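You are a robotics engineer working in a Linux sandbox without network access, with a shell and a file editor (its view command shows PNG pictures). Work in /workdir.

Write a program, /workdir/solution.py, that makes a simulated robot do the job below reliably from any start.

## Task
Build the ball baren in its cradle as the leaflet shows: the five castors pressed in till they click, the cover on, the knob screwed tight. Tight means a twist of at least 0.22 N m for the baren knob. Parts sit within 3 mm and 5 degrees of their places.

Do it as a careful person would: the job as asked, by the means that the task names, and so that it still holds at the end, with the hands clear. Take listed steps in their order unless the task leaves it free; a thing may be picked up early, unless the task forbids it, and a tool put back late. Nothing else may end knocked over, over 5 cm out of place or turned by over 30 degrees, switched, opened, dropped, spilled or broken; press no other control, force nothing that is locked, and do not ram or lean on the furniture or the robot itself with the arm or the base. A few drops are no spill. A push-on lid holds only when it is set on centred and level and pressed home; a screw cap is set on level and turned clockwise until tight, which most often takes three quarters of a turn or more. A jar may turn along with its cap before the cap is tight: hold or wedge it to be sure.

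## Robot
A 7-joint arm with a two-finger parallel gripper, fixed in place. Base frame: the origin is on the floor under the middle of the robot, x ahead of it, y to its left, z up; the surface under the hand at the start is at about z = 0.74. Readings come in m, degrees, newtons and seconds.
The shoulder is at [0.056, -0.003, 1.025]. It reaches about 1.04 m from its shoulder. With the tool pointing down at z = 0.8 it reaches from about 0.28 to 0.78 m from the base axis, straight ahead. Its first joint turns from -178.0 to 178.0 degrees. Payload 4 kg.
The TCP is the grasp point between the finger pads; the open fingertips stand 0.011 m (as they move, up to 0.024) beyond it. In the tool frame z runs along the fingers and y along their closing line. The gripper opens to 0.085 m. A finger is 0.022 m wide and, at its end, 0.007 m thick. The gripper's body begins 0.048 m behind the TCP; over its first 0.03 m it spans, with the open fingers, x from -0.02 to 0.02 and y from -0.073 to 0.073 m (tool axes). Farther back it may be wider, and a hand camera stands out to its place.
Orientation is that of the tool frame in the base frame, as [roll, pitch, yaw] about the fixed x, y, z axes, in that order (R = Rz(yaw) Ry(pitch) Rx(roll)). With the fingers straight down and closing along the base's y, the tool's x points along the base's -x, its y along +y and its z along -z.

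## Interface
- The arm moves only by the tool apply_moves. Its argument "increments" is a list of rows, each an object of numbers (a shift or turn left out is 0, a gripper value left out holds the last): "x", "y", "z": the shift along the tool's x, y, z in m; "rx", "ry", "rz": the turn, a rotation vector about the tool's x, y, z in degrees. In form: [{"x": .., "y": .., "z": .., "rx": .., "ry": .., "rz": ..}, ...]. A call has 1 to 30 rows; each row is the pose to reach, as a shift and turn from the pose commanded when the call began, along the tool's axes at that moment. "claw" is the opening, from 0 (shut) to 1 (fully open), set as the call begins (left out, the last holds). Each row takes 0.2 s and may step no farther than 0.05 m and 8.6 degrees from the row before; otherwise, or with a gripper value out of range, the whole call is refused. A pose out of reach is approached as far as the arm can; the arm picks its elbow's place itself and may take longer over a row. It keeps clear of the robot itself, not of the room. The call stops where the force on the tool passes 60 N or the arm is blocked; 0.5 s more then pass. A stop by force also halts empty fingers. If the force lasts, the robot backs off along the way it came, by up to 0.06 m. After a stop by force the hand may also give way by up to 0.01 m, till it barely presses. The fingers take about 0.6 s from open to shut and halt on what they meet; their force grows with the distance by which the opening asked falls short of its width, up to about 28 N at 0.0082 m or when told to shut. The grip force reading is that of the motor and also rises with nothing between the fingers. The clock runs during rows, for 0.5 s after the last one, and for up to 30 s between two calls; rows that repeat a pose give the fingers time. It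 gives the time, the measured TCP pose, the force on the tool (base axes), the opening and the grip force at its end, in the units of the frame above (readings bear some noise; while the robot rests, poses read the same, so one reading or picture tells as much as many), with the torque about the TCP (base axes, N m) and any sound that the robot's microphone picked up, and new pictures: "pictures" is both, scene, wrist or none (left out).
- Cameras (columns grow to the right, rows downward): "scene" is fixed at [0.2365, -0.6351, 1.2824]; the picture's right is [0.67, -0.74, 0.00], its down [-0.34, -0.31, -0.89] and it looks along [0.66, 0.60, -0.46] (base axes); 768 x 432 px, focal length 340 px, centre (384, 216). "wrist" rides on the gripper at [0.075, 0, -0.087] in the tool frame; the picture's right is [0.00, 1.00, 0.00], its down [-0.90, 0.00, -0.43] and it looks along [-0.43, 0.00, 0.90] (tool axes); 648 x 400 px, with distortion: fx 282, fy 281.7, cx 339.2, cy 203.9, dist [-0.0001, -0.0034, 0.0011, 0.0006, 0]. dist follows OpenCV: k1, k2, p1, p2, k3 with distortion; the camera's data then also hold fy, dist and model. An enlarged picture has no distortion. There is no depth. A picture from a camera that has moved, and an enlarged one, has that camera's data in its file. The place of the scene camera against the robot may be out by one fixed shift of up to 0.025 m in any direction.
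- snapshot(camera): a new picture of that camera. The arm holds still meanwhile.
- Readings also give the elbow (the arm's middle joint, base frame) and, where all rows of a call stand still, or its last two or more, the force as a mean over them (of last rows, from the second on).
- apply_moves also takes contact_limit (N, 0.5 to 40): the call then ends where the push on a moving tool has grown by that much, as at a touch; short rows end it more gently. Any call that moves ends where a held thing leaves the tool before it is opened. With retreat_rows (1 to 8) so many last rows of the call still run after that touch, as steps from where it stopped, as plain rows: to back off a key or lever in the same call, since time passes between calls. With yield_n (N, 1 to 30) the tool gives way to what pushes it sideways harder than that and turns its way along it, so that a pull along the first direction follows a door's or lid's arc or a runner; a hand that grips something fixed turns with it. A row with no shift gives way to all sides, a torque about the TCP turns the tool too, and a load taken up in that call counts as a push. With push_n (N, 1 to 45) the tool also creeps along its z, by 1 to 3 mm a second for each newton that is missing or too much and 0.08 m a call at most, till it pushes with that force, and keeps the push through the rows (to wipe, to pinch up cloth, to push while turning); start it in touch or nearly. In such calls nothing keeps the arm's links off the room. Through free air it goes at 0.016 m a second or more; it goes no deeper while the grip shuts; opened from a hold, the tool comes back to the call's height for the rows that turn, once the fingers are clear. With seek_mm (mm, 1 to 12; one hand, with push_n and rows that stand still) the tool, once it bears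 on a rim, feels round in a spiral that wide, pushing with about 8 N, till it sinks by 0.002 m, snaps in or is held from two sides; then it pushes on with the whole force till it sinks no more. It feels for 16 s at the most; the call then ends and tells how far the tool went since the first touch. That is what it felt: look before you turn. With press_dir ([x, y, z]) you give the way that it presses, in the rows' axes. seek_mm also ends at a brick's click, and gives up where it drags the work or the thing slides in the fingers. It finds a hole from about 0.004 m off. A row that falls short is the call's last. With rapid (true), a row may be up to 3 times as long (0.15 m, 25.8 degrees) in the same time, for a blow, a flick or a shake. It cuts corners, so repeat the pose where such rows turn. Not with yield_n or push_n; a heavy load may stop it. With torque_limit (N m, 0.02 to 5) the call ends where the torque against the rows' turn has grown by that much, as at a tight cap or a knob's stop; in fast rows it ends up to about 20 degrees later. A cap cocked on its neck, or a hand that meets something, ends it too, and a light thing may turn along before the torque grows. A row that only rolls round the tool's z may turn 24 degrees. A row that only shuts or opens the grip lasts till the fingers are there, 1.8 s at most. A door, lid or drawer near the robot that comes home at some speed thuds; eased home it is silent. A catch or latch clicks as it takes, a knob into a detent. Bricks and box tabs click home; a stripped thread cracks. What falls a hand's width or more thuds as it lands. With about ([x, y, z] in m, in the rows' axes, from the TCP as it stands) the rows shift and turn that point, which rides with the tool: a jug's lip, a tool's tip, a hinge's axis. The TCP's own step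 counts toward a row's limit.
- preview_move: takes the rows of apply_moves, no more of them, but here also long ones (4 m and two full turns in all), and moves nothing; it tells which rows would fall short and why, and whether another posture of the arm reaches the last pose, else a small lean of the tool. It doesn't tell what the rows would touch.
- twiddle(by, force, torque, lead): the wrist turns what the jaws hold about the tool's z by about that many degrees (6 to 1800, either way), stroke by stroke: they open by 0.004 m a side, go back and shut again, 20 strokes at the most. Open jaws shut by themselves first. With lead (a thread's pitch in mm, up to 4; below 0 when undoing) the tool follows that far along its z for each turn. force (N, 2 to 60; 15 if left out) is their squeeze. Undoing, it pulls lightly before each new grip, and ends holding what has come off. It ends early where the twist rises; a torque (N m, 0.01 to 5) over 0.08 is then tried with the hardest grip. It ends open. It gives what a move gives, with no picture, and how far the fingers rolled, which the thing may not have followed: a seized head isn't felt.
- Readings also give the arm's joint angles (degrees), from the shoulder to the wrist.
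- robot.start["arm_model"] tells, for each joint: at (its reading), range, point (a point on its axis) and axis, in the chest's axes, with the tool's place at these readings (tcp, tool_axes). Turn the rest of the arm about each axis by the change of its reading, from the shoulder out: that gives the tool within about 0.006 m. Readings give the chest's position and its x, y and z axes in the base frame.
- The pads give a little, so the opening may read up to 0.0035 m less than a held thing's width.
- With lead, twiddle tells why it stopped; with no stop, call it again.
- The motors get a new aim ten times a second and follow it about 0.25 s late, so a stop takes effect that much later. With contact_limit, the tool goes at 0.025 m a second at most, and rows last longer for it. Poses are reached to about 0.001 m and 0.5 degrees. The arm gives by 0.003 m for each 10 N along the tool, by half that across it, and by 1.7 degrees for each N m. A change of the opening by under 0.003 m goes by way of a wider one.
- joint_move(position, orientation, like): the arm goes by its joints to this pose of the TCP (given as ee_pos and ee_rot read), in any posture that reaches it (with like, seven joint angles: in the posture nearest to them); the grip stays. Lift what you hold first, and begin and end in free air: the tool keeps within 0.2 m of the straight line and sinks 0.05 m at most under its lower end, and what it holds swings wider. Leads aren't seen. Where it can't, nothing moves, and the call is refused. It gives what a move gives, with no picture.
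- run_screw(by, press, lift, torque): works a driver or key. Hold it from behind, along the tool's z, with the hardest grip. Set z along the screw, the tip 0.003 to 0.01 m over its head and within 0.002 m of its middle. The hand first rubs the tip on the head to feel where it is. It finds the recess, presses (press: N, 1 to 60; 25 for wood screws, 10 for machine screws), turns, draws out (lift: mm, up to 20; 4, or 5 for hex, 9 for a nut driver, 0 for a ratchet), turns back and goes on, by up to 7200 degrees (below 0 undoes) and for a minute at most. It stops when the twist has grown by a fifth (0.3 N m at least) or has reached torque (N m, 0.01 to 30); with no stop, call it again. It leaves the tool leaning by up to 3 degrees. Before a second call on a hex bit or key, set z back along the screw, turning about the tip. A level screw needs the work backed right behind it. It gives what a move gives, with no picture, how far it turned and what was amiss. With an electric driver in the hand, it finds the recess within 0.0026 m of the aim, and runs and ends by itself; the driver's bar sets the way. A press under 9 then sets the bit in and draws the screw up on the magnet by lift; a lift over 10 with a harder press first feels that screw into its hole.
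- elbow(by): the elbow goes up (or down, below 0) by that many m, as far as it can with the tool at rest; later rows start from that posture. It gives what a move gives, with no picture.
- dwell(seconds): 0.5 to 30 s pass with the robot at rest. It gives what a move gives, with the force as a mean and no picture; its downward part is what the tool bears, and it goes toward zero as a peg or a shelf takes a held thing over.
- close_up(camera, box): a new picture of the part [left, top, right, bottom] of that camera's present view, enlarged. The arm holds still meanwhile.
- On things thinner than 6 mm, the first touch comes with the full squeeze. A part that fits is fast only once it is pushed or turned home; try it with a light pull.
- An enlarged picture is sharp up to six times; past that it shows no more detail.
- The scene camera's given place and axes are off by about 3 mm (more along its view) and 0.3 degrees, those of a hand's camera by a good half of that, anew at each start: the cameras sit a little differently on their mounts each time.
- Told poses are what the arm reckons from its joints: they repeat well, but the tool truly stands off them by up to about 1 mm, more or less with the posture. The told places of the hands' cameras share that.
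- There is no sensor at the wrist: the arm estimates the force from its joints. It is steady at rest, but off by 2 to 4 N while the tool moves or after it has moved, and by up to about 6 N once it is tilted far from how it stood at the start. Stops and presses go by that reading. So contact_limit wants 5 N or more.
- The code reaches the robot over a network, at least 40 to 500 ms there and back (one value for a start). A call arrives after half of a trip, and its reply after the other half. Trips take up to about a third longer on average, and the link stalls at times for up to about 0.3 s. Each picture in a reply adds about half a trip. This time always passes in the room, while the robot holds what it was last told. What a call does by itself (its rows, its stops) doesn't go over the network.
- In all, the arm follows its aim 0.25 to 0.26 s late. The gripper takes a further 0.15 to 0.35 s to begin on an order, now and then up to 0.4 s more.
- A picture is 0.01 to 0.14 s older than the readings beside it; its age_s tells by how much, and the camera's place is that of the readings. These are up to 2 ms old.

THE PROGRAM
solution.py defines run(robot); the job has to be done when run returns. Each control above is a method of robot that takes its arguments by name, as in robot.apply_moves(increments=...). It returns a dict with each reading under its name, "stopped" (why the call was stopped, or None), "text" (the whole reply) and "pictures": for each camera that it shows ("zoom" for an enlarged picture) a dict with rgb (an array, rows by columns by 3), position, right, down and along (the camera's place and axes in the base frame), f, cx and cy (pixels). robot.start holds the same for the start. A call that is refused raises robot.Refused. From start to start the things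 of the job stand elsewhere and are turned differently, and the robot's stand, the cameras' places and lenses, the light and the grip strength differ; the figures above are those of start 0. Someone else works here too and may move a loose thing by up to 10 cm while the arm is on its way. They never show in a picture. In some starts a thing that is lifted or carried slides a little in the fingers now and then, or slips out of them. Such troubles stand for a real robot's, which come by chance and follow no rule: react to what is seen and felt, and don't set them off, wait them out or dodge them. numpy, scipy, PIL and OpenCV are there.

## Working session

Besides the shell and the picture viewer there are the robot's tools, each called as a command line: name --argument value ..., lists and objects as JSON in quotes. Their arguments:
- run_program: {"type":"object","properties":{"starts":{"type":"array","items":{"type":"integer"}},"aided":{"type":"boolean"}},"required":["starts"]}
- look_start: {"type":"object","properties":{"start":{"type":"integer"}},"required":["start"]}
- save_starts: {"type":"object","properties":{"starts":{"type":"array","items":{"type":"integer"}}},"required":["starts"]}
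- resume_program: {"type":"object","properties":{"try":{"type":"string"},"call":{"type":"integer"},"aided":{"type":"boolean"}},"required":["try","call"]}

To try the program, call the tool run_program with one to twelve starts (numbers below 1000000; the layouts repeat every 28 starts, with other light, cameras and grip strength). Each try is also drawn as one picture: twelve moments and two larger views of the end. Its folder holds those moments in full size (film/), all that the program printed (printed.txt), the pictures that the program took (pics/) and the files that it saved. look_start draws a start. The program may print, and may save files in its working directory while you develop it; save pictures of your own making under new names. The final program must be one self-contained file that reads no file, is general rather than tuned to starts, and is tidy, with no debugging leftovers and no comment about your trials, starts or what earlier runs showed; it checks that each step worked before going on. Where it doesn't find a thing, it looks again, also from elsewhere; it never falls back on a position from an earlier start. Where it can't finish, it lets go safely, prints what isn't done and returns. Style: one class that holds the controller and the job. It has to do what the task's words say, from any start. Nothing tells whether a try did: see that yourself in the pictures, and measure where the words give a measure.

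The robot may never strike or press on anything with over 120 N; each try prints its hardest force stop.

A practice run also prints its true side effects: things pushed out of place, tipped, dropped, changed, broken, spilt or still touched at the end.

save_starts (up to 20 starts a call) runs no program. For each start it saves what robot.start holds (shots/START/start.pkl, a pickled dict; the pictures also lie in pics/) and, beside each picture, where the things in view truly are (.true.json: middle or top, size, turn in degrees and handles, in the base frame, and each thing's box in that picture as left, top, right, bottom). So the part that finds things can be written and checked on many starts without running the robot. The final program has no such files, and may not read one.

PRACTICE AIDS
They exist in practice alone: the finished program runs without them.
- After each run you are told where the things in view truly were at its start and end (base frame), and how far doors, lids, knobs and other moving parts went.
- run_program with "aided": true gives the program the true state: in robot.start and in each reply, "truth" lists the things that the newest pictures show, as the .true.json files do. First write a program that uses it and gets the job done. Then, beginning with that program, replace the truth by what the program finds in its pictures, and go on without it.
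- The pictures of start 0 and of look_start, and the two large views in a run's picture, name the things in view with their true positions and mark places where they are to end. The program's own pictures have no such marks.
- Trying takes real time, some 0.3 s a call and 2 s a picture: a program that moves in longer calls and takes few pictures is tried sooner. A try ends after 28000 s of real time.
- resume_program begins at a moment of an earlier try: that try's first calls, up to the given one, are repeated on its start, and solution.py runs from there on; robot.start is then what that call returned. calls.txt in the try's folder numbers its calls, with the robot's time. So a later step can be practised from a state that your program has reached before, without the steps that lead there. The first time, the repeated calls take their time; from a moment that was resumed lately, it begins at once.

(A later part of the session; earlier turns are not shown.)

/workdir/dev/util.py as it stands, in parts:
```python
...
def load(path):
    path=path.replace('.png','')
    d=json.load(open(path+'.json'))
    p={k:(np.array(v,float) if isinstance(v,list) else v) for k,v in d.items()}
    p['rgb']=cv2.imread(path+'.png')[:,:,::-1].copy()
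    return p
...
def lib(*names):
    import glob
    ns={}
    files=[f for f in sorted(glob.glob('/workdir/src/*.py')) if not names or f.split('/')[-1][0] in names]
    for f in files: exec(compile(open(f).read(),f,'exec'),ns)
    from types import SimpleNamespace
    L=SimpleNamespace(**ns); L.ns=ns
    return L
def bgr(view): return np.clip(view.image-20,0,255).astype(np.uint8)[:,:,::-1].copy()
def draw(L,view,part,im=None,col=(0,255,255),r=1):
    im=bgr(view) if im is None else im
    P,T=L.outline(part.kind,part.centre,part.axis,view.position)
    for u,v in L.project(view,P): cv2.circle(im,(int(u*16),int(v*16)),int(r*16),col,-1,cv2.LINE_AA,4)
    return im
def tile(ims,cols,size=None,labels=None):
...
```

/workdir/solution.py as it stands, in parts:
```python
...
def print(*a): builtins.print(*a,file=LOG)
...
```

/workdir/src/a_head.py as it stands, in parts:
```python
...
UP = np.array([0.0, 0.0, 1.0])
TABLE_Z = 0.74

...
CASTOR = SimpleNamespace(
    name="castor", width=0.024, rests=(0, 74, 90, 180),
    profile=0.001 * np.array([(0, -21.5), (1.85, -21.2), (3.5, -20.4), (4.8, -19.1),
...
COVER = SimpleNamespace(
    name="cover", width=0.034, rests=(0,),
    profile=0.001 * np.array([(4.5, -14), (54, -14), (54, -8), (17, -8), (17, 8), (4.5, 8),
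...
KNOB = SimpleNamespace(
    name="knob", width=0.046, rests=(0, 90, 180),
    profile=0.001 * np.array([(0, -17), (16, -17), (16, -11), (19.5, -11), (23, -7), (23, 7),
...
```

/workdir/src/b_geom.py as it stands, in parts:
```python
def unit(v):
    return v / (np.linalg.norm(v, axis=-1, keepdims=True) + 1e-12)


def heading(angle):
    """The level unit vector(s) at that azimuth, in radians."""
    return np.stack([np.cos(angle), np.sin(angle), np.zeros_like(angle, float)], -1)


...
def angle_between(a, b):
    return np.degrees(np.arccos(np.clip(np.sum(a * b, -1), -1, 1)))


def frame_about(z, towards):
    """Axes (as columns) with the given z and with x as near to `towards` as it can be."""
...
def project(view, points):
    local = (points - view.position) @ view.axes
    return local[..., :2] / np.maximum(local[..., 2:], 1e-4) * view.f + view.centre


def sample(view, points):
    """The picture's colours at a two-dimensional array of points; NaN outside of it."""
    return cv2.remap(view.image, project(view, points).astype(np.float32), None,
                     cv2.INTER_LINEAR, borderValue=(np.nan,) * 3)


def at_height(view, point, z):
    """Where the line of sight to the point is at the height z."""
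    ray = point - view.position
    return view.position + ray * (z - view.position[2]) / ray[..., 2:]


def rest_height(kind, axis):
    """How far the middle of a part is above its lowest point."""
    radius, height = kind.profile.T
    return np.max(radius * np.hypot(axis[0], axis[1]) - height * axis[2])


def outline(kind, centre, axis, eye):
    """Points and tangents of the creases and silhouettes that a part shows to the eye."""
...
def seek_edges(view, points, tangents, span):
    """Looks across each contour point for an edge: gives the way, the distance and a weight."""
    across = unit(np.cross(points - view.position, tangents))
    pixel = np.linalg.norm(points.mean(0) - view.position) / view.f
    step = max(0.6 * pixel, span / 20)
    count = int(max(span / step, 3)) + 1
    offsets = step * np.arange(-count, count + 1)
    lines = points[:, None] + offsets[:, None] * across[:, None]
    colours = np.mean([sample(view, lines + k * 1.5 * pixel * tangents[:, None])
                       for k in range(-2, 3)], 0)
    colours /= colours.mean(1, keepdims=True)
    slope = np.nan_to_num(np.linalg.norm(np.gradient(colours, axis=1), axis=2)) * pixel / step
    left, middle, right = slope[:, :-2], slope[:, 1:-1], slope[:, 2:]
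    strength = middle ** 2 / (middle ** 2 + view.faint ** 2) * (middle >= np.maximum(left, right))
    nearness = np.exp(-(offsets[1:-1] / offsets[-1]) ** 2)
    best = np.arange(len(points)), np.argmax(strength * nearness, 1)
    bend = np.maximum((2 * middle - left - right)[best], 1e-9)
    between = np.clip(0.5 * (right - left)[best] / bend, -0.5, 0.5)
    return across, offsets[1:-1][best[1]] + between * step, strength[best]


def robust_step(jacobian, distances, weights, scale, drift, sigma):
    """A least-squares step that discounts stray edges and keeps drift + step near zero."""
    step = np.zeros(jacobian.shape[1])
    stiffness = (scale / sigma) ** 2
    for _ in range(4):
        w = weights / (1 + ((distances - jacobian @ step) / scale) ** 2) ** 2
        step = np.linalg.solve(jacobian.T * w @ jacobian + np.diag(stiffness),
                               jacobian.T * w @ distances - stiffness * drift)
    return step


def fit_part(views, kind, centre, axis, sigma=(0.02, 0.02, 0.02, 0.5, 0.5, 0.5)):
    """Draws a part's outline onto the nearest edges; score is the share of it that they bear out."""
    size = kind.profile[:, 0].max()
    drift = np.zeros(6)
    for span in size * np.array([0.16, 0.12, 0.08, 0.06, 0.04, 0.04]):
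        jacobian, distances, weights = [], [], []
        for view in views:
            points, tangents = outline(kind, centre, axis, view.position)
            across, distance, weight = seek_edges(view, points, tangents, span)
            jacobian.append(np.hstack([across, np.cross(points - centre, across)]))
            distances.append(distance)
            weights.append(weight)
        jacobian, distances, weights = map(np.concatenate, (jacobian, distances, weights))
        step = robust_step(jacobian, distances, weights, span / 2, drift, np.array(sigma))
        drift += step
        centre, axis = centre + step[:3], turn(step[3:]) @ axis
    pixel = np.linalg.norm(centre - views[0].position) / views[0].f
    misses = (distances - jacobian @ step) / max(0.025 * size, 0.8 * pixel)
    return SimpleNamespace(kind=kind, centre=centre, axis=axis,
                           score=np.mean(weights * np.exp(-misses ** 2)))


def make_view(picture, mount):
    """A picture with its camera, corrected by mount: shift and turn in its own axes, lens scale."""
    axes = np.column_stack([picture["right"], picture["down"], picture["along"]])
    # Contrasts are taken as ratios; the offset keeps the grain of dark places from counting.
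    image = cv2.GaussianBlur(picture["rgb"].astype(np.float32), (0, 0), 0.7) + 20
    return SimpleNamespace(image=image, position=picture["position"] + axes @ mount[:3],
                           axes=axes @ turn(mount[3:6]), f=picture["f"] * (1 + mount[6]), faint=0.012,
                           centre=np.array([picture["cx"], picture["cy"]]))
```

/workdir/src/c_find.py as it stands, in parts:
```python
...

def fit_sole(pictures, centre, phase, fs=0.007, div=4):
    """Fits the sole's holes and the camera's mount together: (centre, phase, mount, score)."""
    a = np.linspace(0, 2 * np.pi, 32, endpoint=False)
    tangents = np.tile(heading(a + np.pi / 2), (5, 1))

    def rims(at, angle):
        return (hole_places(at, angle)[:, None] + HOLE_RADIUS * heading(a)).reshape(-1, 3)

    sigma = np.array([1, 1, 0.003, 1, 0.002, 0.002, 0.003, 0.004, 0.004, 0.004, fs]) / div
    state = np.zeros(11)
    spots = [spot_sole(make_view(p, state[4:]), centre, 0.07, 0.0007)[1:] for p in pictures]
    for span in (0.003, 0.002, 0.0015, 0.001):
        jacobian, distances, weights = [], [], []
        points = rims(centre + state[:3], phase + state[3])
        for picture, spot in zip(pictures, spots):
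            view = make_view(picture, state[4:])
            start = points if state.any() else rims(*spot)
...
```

View /workdir/v/a.png

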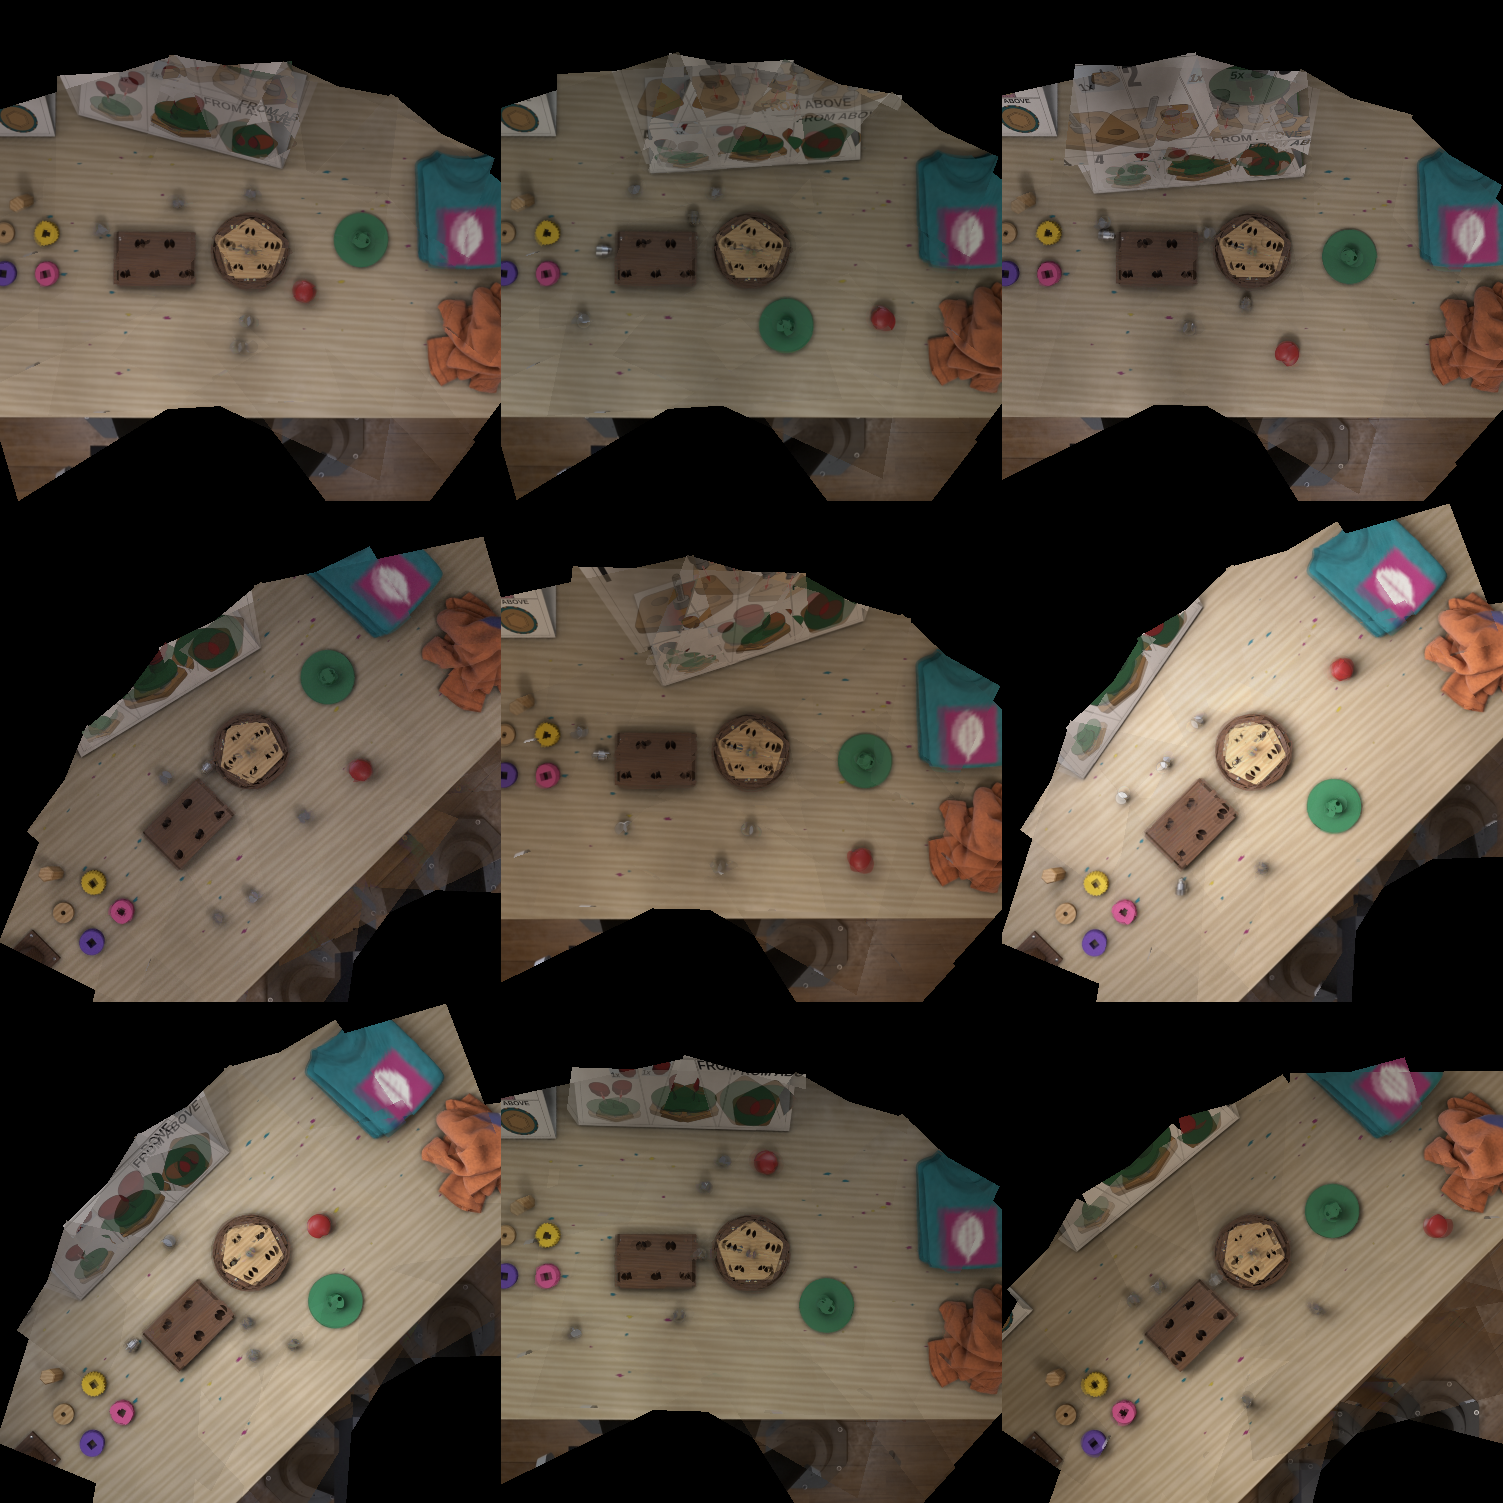

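```bash
cd /workdir && python3 - <<'E'
s=open('src/a_head.py').read()
s=s.replace('width=0.024, rests=(0, 74, 90, 180),','width=0.024, rests=(0, 74, 90, 180), tint=(-1, 0, 1),')
s=s.replace('width=0.034, rests=(0,),','width=0.034, rests=(0,), tint=(-1, 1, 0),')
s=s.replace('width=0.046, rests=(0, 90, 180),','width=0.046, rests=(0, 90, 180), tint=(1, -1, 0),')
open('src/a_head.py','w').write(s)
s=open('src/c_find.py').read()
s=s.replace(", fs=0.007, div=4)",")").replace("np.array([1, 1, 0.003, 1, 0.002, 0.002, 0.003, 0.004, 0.004, 0.004, fs]) / div","0.00025 * np.array([1000, 1000, 3, 1000, 2, 2, 3, 4, 4, 4, 7])")
open('src/c_find.py','w').write(s)
s=open('src/b_geom.py').read()
s=s.replace('''    return SimpleNamespace(kind=kind, centre=centre, axis=axis,
                           score=np.mean(weights * np.exp(-misses ** 2)))''','''    support = weights * np.exp(-misses ** 2)
    return SimpleNamespace(kind=kind, centre=centre, axis=axis, score=np.mean(support),
                           evidence=np.sum(support - 0.35))''')
open('src/b_geom.py','w').write(s)
E
cat > src/d_parts.py <<'E'

def tinted_spots(view, kind, table_colour):
    """Points at a part's height where a patch of its size and tint stands out, clearest first."""
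    size = kind.profile[:, 0].max()
    z = TABLE_Z + rest_height(kind, UP)
    rows, columns = view.image.shape[:2]

    def under(pixels):
        rays = np.column_stack([(pixels - view.centre) / view.f, np.ones(len(pixels))])
        return at_height(view, view.position + rays @ view.axes.T, z)

    depth = (under(np.array([[columns / 2, rows / 2]]))[0] - view.position) @ view.axes[:, 2]
    shrink = 6 * depth / (size * view.f)
    small = cv2.resize(view.image - BLACK, None, fx=shrink, fy=shrink, interpolation=cv2.INTER_AREA)
    tint = cv2.GaussianBlur(small / table_colour @ kind.tint, (0, 0), 2.5)
    ring = [ndimage.shift(tint, 12 * d[:2], order=0, mode="mirror")
            for d in heading(np.arange(12) * np.pi / 6)]
    contrast = tint - np.sort(ring, 0)[-4]
    v, u = np.nonzero((contrast == ndimage.maximum_filter(contrast, 9)) & (contrast > 0.025))
    order = np.argsort(-contrast[v, u])
    return under((np.column_stack([u, v])[order] + 0.5) / shrink - 0.5), contrast[v, u][order]


def resting_axes(kind):
    for tilt in np.radians(kind.rests):
        yaws = np.arange(24) * np.pi / 12 if np.sin(tilt) > 0.1 else np.zeros(1)
        yield from np.cos(tilt) * UP + np.sin(tilt) * heading(yaws)


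def match_part(view, kind, spot, floor=TABLE_Z):
    """The best fit of a part that rests on the floor, on about the line of sight to spot."""
    size = kind.profile[:, 0].max()
    cell, reach, half = size / 14, 14, 44
    middle = at_height(view, spot, floor + rest_height(kind, UP) / 1.5)
    axes = frame_about(unit(middle - view.position), view.axes[:, 0])
    patch = SimpleNamespace(position=view.position, axes=axes, centre=half,
                            f=np.linalg.norm(middle - view.position) / cell)
    steps = (np.arange(-3 * half - 1, 3 * half + 2) * cell / 3)[:, None]
    image = sample(view, middle + steps[:, None] * axes[:, 1] + steps * axes[:, 0])
    image = np.log(cv2.resize(image, None, fx=1 / 3, fy=1 / 3, interpolation=cv2.INTER_AREA))
    down, right = np.nan_to_num(np.gradient(image, axis=(0, 1)))
    slopes = np.array([np.sum((right * d[0] + down * d[1]) ** 2, 2)
                       for d in heading(np.arange(12) * np.pi / 12)])
    edges = slopes / (slopes + 6 * np.roll(slopes, 6, 0) + 0.02 ** 2)
    windows = np.lib.stride_tricks.sliding_window_view(edges, (2 * reach + 1,) * 2, (1, 2))
    guesses = []
    for axis in resting_axes(kind):
        z = floor + rest_height(kind, axis)
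        centre = at_height(view, middle - axis * kind.profile[:, 1].mean(), z)
        points, tangents = outline(kind, centre, axis, view.position)
        u, v = (np.round(project(patch, points)).astype(int) - reach).T
        way = np.round(np.arctan2(tangents @ axes[:, 0], -tangents @ axes[:, 1]) * 12 / np.pi)
        votes = np.sum(windows[way.astype(int) % 12, v, u] - 0.3, 0)
        row, column = np.unravel_index(np.argmax(votes), votes.shape)
        shift = axes[:, :2] @ [column - reach, row - reach] * cell
        guesses.append((votes.max(), at_height(view, centre + shift, z), axis))
    guesses.sort(key=lambda guess: -guess[0])
    fits = [fit_part([view], kind, centre, axis, (0.02, 0.02, 0.0003, 0.02, 0.02, 0.5))
            for _, centre, axis in guesses[:3]]
    return max(fits, key=lambda part: part.evidence)

E
sed -i 's/, 0.7) + 20/, 0.7) + BLACK/' src/b_geom.py; sed -i 's/^TABLE_Z = 0.74/TABLE_Z = 0.74\nBLACK = 20/' src/a_head.py
cat > dev/m9.py <<'E'
from util import *
import glob,pickle,time,sys
L=lib('a','b','c','d')
bad=[];lab=[]
tr=[];fl=[]
for f in sorted(glob.glob('runs/01[23]_*/data.pkl'))+['runs/010_start26/data.pkl']:
    d=pickle.load(open(f,'rb')); S,ph=d['sole']; m=np.r_[d['mount'],0][:7]
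    views=[L.make_view(z,m) for z in d['survey']]
    tc=np.median(np.concatenate([v.image[::8,::8].reshape(-1,3) for v in views]),0)-20
    things=[t for t,z in d['parts']]
    for kind in (L.CASTOR,L.KNOB,L.COVER):
        T=np.array([t['centre'] for t in things if kind.name in t['name']]); best=[[] for _ in T]; false=[]
        for v in views:
            P,c=L.tinted_spots(v,kind,tc); used=np.zeros(len(P),bool)
            for i,t in enumerate(T):
                u=L.project(v,t); mg=kind.profile[:,0].max()*1.5/0.00075
                dd=np.linalg.norm(L.at_height(v,P,t[2])-t,axis=1) if len(P) else np.zeros(0); used|=dd<0.016
                if mg<u[0]<648-mg and mg<u[1]<398-mg: best[i].append(round(float(c[dd<0.016].max()),2) if (dd<0.016).any() else 0)
            false+=list(c[~used])
        false=np.array(false)
        print(f[9:17],kind.name,best,'false',[(false>x).sum().item() for x in (0.025,0.05,0.1,0.2)])
E
python3 dev/m9.py
```

```text
start0/d castor [[0.21, 0.23], [0.22, 0.24, 0.36], [0.31, 0.23, 0.2, 0.23, 0.19], [0.13, 0.33, 0.32, 0.17], [0.29, 0.28]] false [396, 238, 95, 25]
start0/d knob [[0.56, 0.53, 0.56]] false [94, 48, 26, 21]
start0/d cover [[0.35]] false [33, 18, 9, 5]
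start3/d castor [[0.54, 0.2, 0.24], [0.55, 0.32], [0.42, 0.65, 0.25, 0.26], [0.18, 0.15], [0.47, 0.39, 0.25, 0.25]] false [433, 270, 120, 30]
start3/d knob [[0.52, 0.54]] false [90, 61, 30, 20]
start3/d cover [[0.36]] false [43, 25, 12, 10]
start10/ castor [[0.2, 0.25], [0.3, 0.41], [0.19, 0.47, 0.15], [0.24, 0.22], [0.24, 0.16, 0.17]] false [417, 248, 99, 20]
start10/ knob [[0.55, 0.57, 0.53]] false [95, 65, 32, 19]
start10/ cover [[0.35]] false [44, 24, 12, 6]
start12/ castor [[0.32, 0.31, 0.18, 0.22], [0.6, 0.26, 0.29, 0.19], [0.35, 0.26, 0.21], [0.52, 0.4, 0.37, 0.44], [0.53, 0.22, 0.18, 0.21, 0.21]] false [392, 208, 90, 25]
start12/ knob [[0.6, 0.48, 0.51]] false [79, 48, 20, 17]
start12/ cover [[0.32]] false [28, 19, 9, 4]
start14/ castor [[0.21, 0.29], [0.46, 0.53], [0.29, 0.34], [0.3, 0.54], [0.33, 0.35]] false [411, 268, 113, 40]
start14/ knob [[0.56, 0.58, 0.59, 0.65]] false [97, 56, 26, 17]
start14/ cover [[0.33]] false [40, 19, 6, 5]
start20/ castor [[0.21, 0.21], [0.28, 0.19, 0.2], [0.27, 0.31], [0.29, 0.33, 0.3], [0.23, 0.3, 0.26]] false [330, 164, 76, 17]
start20/ knob [[0.52, 0.45]] false [90, 42, 19, 15]
start20/ cover [[0.38, 0]] false [35, 23, 15, 11]
start25/ castor [[0.25, 0.28, 0.29, 0.24], [0.2, 0.3, 0.12, 0.25, 0.26], [0.2, 0.19, 0.12], [0.16, 0.27, 0.12], [0.28, 0.33]] false [285, 167, 62, 16]
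start25/ knob [[0.59, 0.55]] false [84, 48, 24, 20]
start25/ cover [[0.41, 0.46]] false [29, 14, 10, 8]
start8/d castor [[0.19, 0.29], [0.17, 0.28, 0.18], [0.57, 0.62, 0.15, 0.19, 0.22], [0.26, 0.22, 0.13], [0.23, 0.27]] false [356, 203, 91, 32]
start8/d knob [[0.44, 0.39, 0.42]] false [87, 48, 24, 18]
start8/d cover [[0.35]] false [33, 18, 8, 7]
start26/ castor [[0.11, 0.18], [0.19, 0.22], [0.66, 0.16, 0.26, 0.17], [0.34, 0.25], [0.33, 0.14, 0.22, 0.13]] false [427, 218, 117, 45]
start26/ knob [[0.65, 0.62]] false [84, 58, 23, 13]
start26/ cover [[]] false [30, 24, 12, 8]
```

```bash
cd /workdir && cat > dev/m10.py <<'E'
from util import *
import glob,pickle,time,sys
from multiprocessing import Pool
cv2.setNumThreads(1)
L=lib('a','b','c','d')
def crop(v,p,r=0.035):
    u=L.project(v,p.centre); k=130/(2*r*v.f/np.linalg.norm(p.centre-v.position))
    im=cv2.warpAffine(bgr(v),np.array([[k,0,65-k*u[0]],[0,k,65-k*u[1]]]),(130,130))
    P,T=L.outline(p.kind,p.centre,p.axis,v.position)
    for a,b in (L.project(v,P)[::2]-u)*k+65:
        if 0<a<129 and 0<b<129: im[int(round(b)),int(round(a))]=(0,255,255)
    return im
def job(f):
    d=pickle.load(open(f,'rb')); S,ph=d['sole']; m=np.r_[d['mount'],0][:7]
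    views=[L.make_view(z,m) for z in d['survey']]
    tc=np.median(np.concatenate([v.image[::8,::8].reshape(-1,3) for v in views]),0)-20
    things=[t for t,z in d['parts']]; out=[]
    views+=[L.make_view(z,m) for t,z in d['parts']]
    for kind in (L.CASTOR,L.KNOB,L.COVER):
        T=[t for t in things if kind.name in t['name']]
        for iv,v in enumerate(views):
            if iv>=14 and kind.name not in things[iv-14]['name']: continue
            P,c=L.tinted_spots(v,kind,tc)
            for p,cc in zip(P,c):
                if cc<0.08: continue
                t0=time.time(); r=L.match_part(v,kind,p); dt=time.time()-t0
                t=[t for t in T if np.linalg.norm(L.at_height(v,p,t['centre'][2])-t['centre'])<max(0.016,kind.profile[:,0].max())]
                tilt=L.angle_between(r.axis,L.UP); mid=r.centre+r.axis*(kind.profile[:,1].max()+kind.profile[:,1].min())/2
                out.append(dict(f=f[9:16],kind=kind.name,close=iv>=14,c=cc,score=r.score,ev=r.evidence,tilt=tilt,t=t[0] if t else None,err=np.linalg.norm(mid-t[0]['centre']) if t else None,dt=dt,im=crop(v,r,kind.profile[:,0].max()*2.4)))
    return out
with Pool(2) as p: R=sum(p.map(job,sorted(glob.glob('runs/01[23]_*/data.pkl'))+['runs/010_start26/data.pkl']),[])
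pickle.dump(R,open('/tmp/R.pkl','wb'))
print('dt',np.mean([r['dt'] for r in R]),len(R))
show=[]
for k in ('castor','knob','cover'):
  for close in (False,True):
    X=[r for r in R if r['kind']==k and r['close']==close]
    ok=[r for r in X if r['t'] and r['err']<0.004 and abs(r['tilt']-r['t']['tilt'])<20]
    wrong=[r for r in X if r['t'] and not(r['err']<0.004 and abs(r['tilt']-r['t']['tilt'])<20)]
    false=[r for r in X if not r['t']]
    print(k,close,'ok',len(ok),np.round(sorted(r['score'] for r in ok)[:12],2),'wrong',len(wrong),np.round([r['score'] for r in wrong],2),'false',len(false),np.round(sorted(r['score'] for r in false)[-12:],2))
    show+=sorted(ok,key=lambda r:r['score'])[:4]+wrong[:14]+sorted(false,key=lambda r:-r['score'])[:10]
cv2.imwrite('v/a.png',tile([r['im'] for r in show],12,labels=[f"{r['score']:.2f} {r['tilt']:.0f} {r['t']['tilt'] if r['t'] else 'F'} {r['f'][-2:]}" for r in show]))
E
OMP_NUM_THREADS=1 OPENBLAS_NUM_THREADS=1 python3 dev/m10.py
```

```text
dt 0.09554321234695083 1912
castor False ok 121 [0.3  0.34 0.4  0.42 0.43 0.43 0.44 0.44 0.45 0.45 0.46 0.46] wrong 43 [0.35 0.23 0.32 0.28 0.23 0.44 0.39 0.24 0.43 0.47 0.4  0.31 0.5  0.47
 0.42 0.47 0.38 0.43 0.47 0.5  0.46 0.46 0.55 0.32 0.51 0.42 0.46 0.41
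 0.34 0.42 0.35 0.31 0.32 0.35 0.45 0.39 0.5  0.46 0.42 0.31 0.28 0.22
 0.39] false 1184 [0.58 0.58 0.58 0.58 0.58 0.59 0.59 0.61 0.61 0.62 0.62 0.66]
castor True ok 42 [0.46 0.52 0.62 0.65 0.77 0.82 0.85 0.86 0.87 0.87 0.87 0.87] wrong 7 [0.47 0.5  0.51 0.52 0.58 0.43 0.53] false 9 [0.23 0.24 0.25 0.35 0.36 0.39 0.41 0.49 0.51]
knob False ok 12 [0.52 0.55 0.56 0.58 0.61 0.61 0.68 0.69 0.73 0.76 0.76 0.77] wrong 28 [0.44 0.23 0.43 0.24 0.26 0.27 0.28 0.38 0.45 0.53 0.53 0.43 0.44 0.5
 0.47 0.18 0.48 0.3  0.32 0.43 0.43 0.43 0.43 0.5  0.28 0.44 0.44 0.47] false 299 [0.61 0.64 0.68 0.76 0.79 0.86 0.88 0.9  0.9  0.91 0.92 0.93]
knob True ok 1 [0.8] wrong 8 [0.61 0.59 0.68 0.69 0.62 0.54 0.57 0.56] false 1 [0.43]
cover False ok 37 [0.28 0.32 0.33 0.34 0.39 0.45 0.51 0.56 0.58 0.58 0.64 0.64] wrong 15 [0.21 0.52 0.28 0.56 0.45 0.39 0.17 0.36 0.26 0.36 0.33 0.35 0.32 0.47
 0.28] false 94 [0.47 0.47 0.48 0.48 0.49 0.49 0.5  0.52 0.54 0.55 0.56 0.58]
cover True ok 9 [0.95 0.96 0.96 0.97 0.97 0.97 0.98 0.98 0.99] wrong 0 [] false 2 [0.36 0.54]
```

View /workdir/v/a.png

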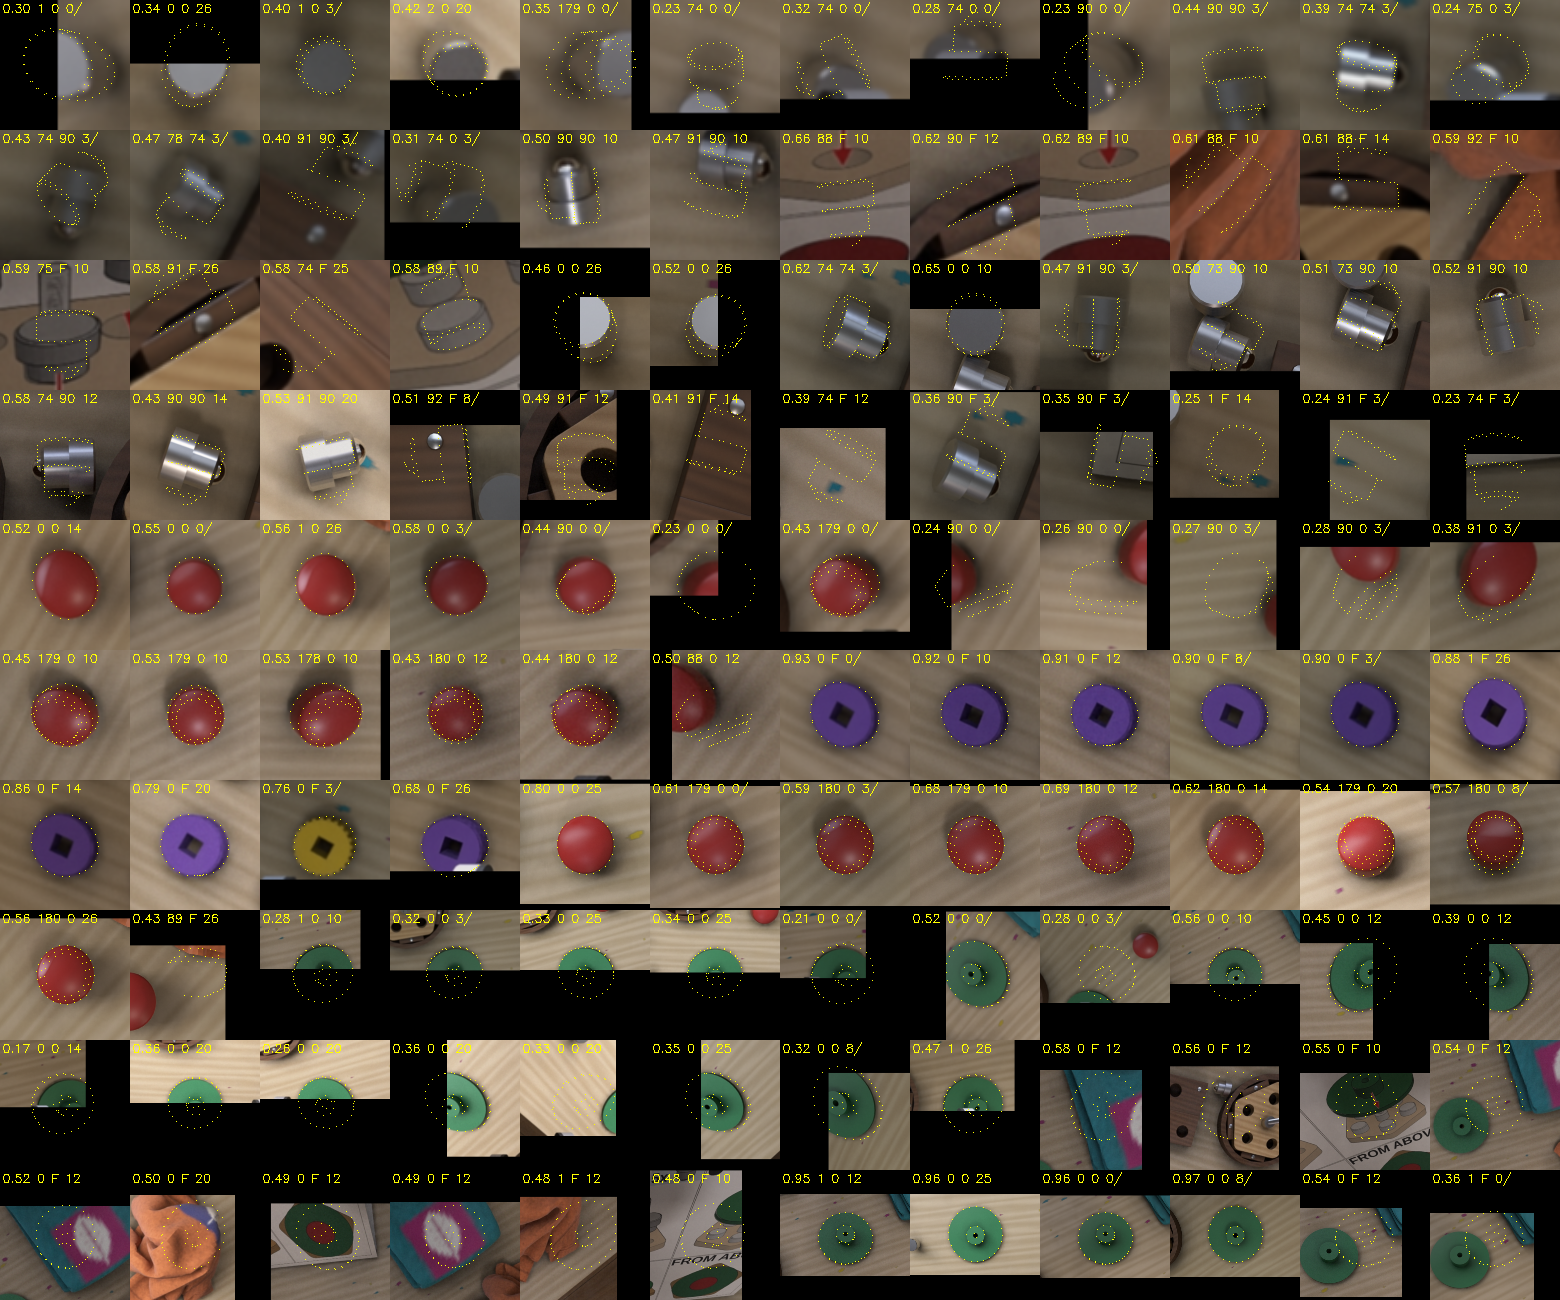

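```bash
cd /workdir && cat > dev/m11.py <<'E'
from util import *
import glob,pickle,time,sys
L=lib('a','b','c','d')
ims=[];lab=[]
for f in sorted(glob.glob('runs/01[23]_*/data.pkl')):
    d=pickle.load(open(f,'rb')); m=d['mount']
    for t,z in d['parts']:
        if t['tilt']<10: continue
        v=L.make_view(z,m); R=[]
        for yaw in np.radians(np.arange(0,360,8)):
            a=np.cos(np.radians(t['tilt']))*L.UP+np.sin(np.radians(t['tilt']))*L.heading(yaw)
            c=np.array(t['centre'])+0.008*a; c[2]=0.74+L.rest_height(L.CASTOR,a)
            R.append(L.fit_part([v],L.CASTOR,c,a,(0.02,0.02,0.0003,0.02,0.02,0.5)))
        r=max(R,key=lambda r:r.evidence)
        print(f[9:16],t['centre'],t['tilt'],t['yaw'],t['foot_top_z'],'fit',np.round(r.centre-0.008*r.axis,4),round(np.degrees(np.arctan2(r.axis[1],r.axis[0]))),round(r.score,2))
        u=L.project(v,np.array(t['centre'])).astype(int)
        im=draw(L,v,r,r=0.6)[u[1]-140:u[1]+140,u[0]-140:u[0]+140]
        ims.append(cv2.resize(np.clip(im*(130/np.median(im)),0,255).astype(np.uint8),(420,420)));lab.append(f"{t['tilt']} {r.score:.2f}")
cv2.imwrite('v/a.png',tile(ims,4,labels=lab))
E
python3 dev/m11.py
```

```text
start3/ [0.595, 0.193, 0.751] 74 7.0 [0.731, 0.77] fit [0.5942 0.1926 0.7509] 86 0.81
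start3/ [0.659, 0.018, 0.752] 90 -93.0 [0.735, 0.768] fit [0.6582 0.0172 0.7519] -3 0.82
start10 [0.625, 0.139, 0.752] 90 -8.0 [0.738, 0.766] fit [0.6249 0.1392 0.7519] 82 0.91
start10 [0.492, -0.137, 0.752] 90 -96.0 [0.738, 0.766] fit [ 0.4918 -0.1371  0.7519] 174 0.89
start12 [0.528, 0.508, 0.752] 90 49.0 [0.735, 0.768] fit [0.5284 0.5082 0.7519] -41 0.82
start14 [0.588, 0.146, 0.752] 90 -4.0 [0.737, 0.767] fit [0.5882 0.1457 0.7521] 86 0.86
start20 [0.225, 0.563, 0.752] 90 87.0 [0.735, 0.768] fit [0.2248 0.5635 0.7521] 177 0.82
start25 [0.308, 0.653, 0.752] 90 -136.0 [0.735, 0.768] fit [0.3069 0.6522 0.7517] 134 0.89
```

View /workdir/v/a.png

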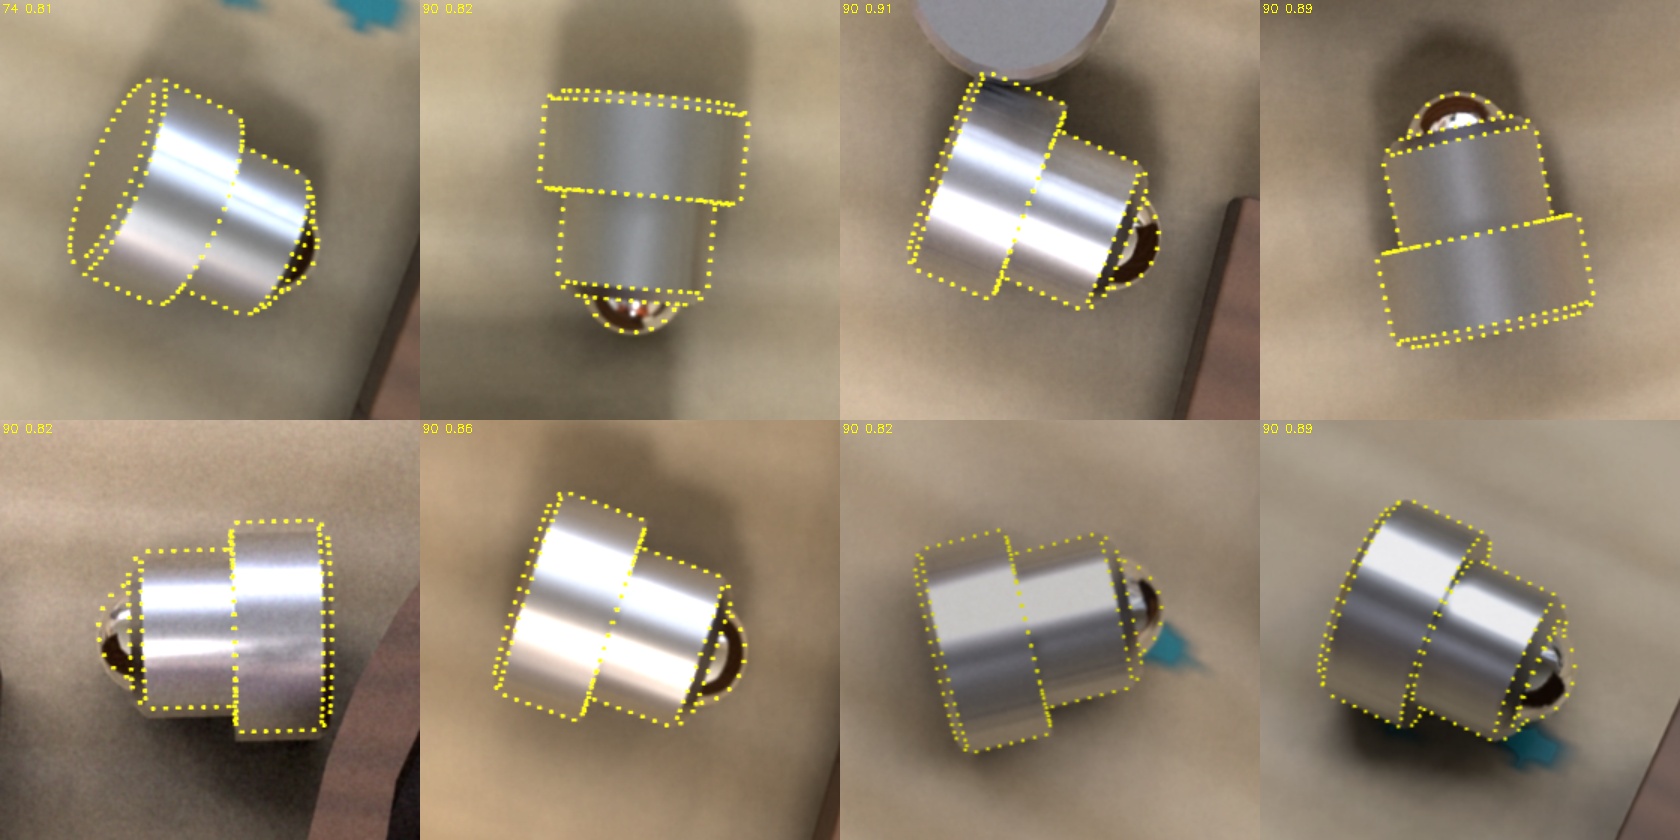

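```bash
cd /workdir && python3 - <<'E'
s=open('src/d_parts.py').read()
i=s.index('def match_part')
s=s[:i]+'''def sharp_edges(view, middle, axes, cell, half):
    """For twelve directions, how crisp an edge each cell of a patch facing the camera holds."""
    pixel = np.linalg.norm(middle - view.position) / view.f
    fine = int(np.clip(np.ceil(cell / pixel), 1, 5))
    steps = ((np.arange((2 * half + 1) * fine) + 0.5) / fine - half - 0.5)[:, None] * cell
    image = np.log(sample(view, middle + steps[:, None] * axes[:, 1] + steps * axes[:, 0]))
    blur = max(1, pixel * fine / cell)
    down, right = np.nan_to_num(np.gradient(image * blur, axis=(0, 1))).astype(np.float32)
    soft_down, soft_right = (cv2.GaussianBlur(g, (0, 0), 3 * blur) for g in (down, right))
    slopes = np.array([np.linalg.norm(right * c + down * s, axis=2)
                       - np.linalg.norm(soft_right * c + soft_down * s, axis=2)
                       for c, s, _ in heading(np.arange(12) * np.pi / 12).tolist()]).clip(0) ** 2
    edges = slopes / (slopes + PAR[0] * np.roll(slopes, 6, 0) + PAR[1] ** 2)
    return np.array([cv2.GaussianBlur(cv2.resize(e, (2 * half + 1,) * 2, interpolation=cv2.INTER_AREA), (0, 0), PAR[2]) for e in edges])


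def match_part(view, kind, spot, floor=TABLE_Z):
    """The best fit of a part that rests on the floor, on about the line of sight to spot."""
    cell, reach, half = kind.profile[:, 0].max() / 14, 14, 44
    middle = at_height(view, spot, floor + rest_height(kind, UP) / 1.5)
    axes = frame_about(unit(middle - view.position), view.axes[:, 0])
    patch = SimpleNamespace(position=view.position, axes=axes, centre=half,
                            f=np.linalg.norm(middle - view.position) / cell)
    edges = sharp_edges(view, middle, axes, cell, half)
    edges -= ndimage.uniform_filter(edges, (1, 7, 7)) * PAR[3]
    windows = np.lib.stride_tricks.sliding_window_view(edges, (2 * reach + 1,) * 2, (1, 2))
    guesses = []
    for axis in resting_axes(kind):
        z = floor + rest_height(kind, axis)
        centre = at_height(view, middle - axis * kind.profile[:, 1].mean(), z)
        points, tangents = outline(kind, centre, axis, view.position)
        u, v = (np.round(project(patch, points)).astype(int) - reach).T
        way = np.round(np.arctan2(tangents @ axes[:, 0], -tangents @ axes[:, 1]) * 12 / np.pi)
        votes = np.sum(windows[way.astype(int) % 12, v, u], 0) / len(u) ** 0.5
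        row, column = np.unravel_index(np.argmax(votes), votes.shape)
        shift = axes[:, :2] @ [column - reach, row - reach] * cell
        guesses.append((votes.max(), at_height(view, centre + shift, z), axis))
    guesses.sort(key=lambda guess: -guess[0])
    fits = [fit_part([view], kind, centre, axis, (0.02, 0.02, 0.0003, 0.02, 0.02, 0.5))
            for _, centre, axis in guesses[:5]]
    for i, f in enumerate(fits): f.rank = i
    return max(fits, key=lambda part: part.evidence)

PAR=[8,0.012,0.5,1.0]
'''
open('src/d_parts.py','w').write(s)
s=open('src/b_geom.py').read()
old=s[s.index("    pixel = np.linalg.norm(points.mean(0)"):s.index("def robust_step")]
new='''    pixel = np.linalg.norm(points.mean(0) - view.position) / view.f
    step = max(0.6 * pixel, span / 20)
    count, margin = int(max(span / step, 3)) + 1, 8
    offsets = step * np.arange(-count - margin, count + margin + 1)
    lines = points[:, None] + offsets[:, None] * across[:, None]
    colours = np.mean([sample(view, lines + k * 1.5 * pixel * tangents[:, None])
                       for k in range(-2, 3)], 0)
    change = np.nan_to_num(np.gradient(np.log(colours), axis=1)) * pixel / step
    # Only crisp edges count: shadows, wood grain and mirrored lights change softly.
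    soft = ndimage.gaussian_filter1d(change, 3 * pixel / step, axis=1)
    slope = (np.linalg.norm(change, axis=2) - np.linalg.norm(soft, axis=2)).clip(0)
    slope, offsets = slope[:, margin:-margin], offsets[margin:-margin]
    left, middle, right = slope[:, :-2], slope[:, 1:-1], slope[:, 2:]
    strength = middle ** 2 / (middle ** 2 + view.faint ** 2) * (middle >= np.maximum(left, right))
    nearness = np.exp(-(offsets[1:-1] / offsets[-1]) ** 2)
    best = np.arange(len(points)), np.argmax(strength * nearness, 1)
    bend = np.maximum((2 * middle - left - right)[best], 1e-9)
    between = np.clip(0.5 * (right - left)[best] / bend, -0.5, 0.5)
    return across, offsets[1:-1][best[1]] + between * step, strength[best]


'''
s=s.replace(old,new).replace('faint=0.012','faint=0.007')
open('src/b_geom.py','w').write(s)
s=open('dev/m10.py').read()
s=s.replace("if cc<0.08: continue","u=L.project(v,p); mg=kind.profile[:,0].max()*1.3*v.f/np.linalg.norm(p-v.position)\n                if cc<(0.1 if kind.name=='castor' else 0.2) or not(mg<u[0]<648-mg and mg<u[1]<398-mg): continue")
s=s.replace("ev=r.evidence,","ev=r.evidence,rank=r.rank,").replace("'ok',len(ok),","'ok',len(ok),np.bincount([r['rank'] for r in ok]),")
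open('dev/m10.py','w').write(s)
E
OMP_NUM_THREADS=1 OPENBLAS_NUM_THREADS=1 python3 dev/m10.py
```

```text
dt 0.17295372526162417 893
castor False ok 129 [124   3   2] [0.42 0.43 0.44 0.44 0.45 0.46 0.46 0.47 0.47 0.47 0.47 0.48] wrong 1 [0.45] false 552 [0.55 0.55 0.55 0.55 0.56 0.56 0.56 0.57 0.58 0.58 0.6  0.61]
castor True ok 45 [45] [0.51 0.72 0.77 0.78 0.78 0.78 0.78 0.78 0.81 0.82 0.82 0.83] wrong 0 [] false 0 []
knob False ok 19 [15  3  1] [0.46 0.5  0.51 0.51 0.51 0.52 0.53 0.55 0.56 0.56 0.58 0.58] wrong 7 [0.43 0.45 0.53 0.44 0.43 0.44 0.5 ] false 87 [0.54 0.54 0.54 0.56 0.58 0.58 0.59 0.59 0.6  0.62 0.64 0.7 ]
knob True ok 5 [5] [0.69 0.72 0.75 0.79 0.83] wrong 4 [0.58 0.63 0.6  0.59] false 0 []
cover False ok 16 [16] [0.89 0.9  0.9  0.9  0.91 0.92 0.92 0.92 0.92 0.92 0.92 0.94] wrong 0 [] false 19 [0.37 0.37 0.37 0.38 0.38 0.4  0.4  0.41 0.42 0.42 0.45 0.45]
cover True ok 9 [9] [0.94 0.95 0.95 0.95 0.96 0.97 0.97 0.98 0.98] wrong 0 [] false 0 []
```

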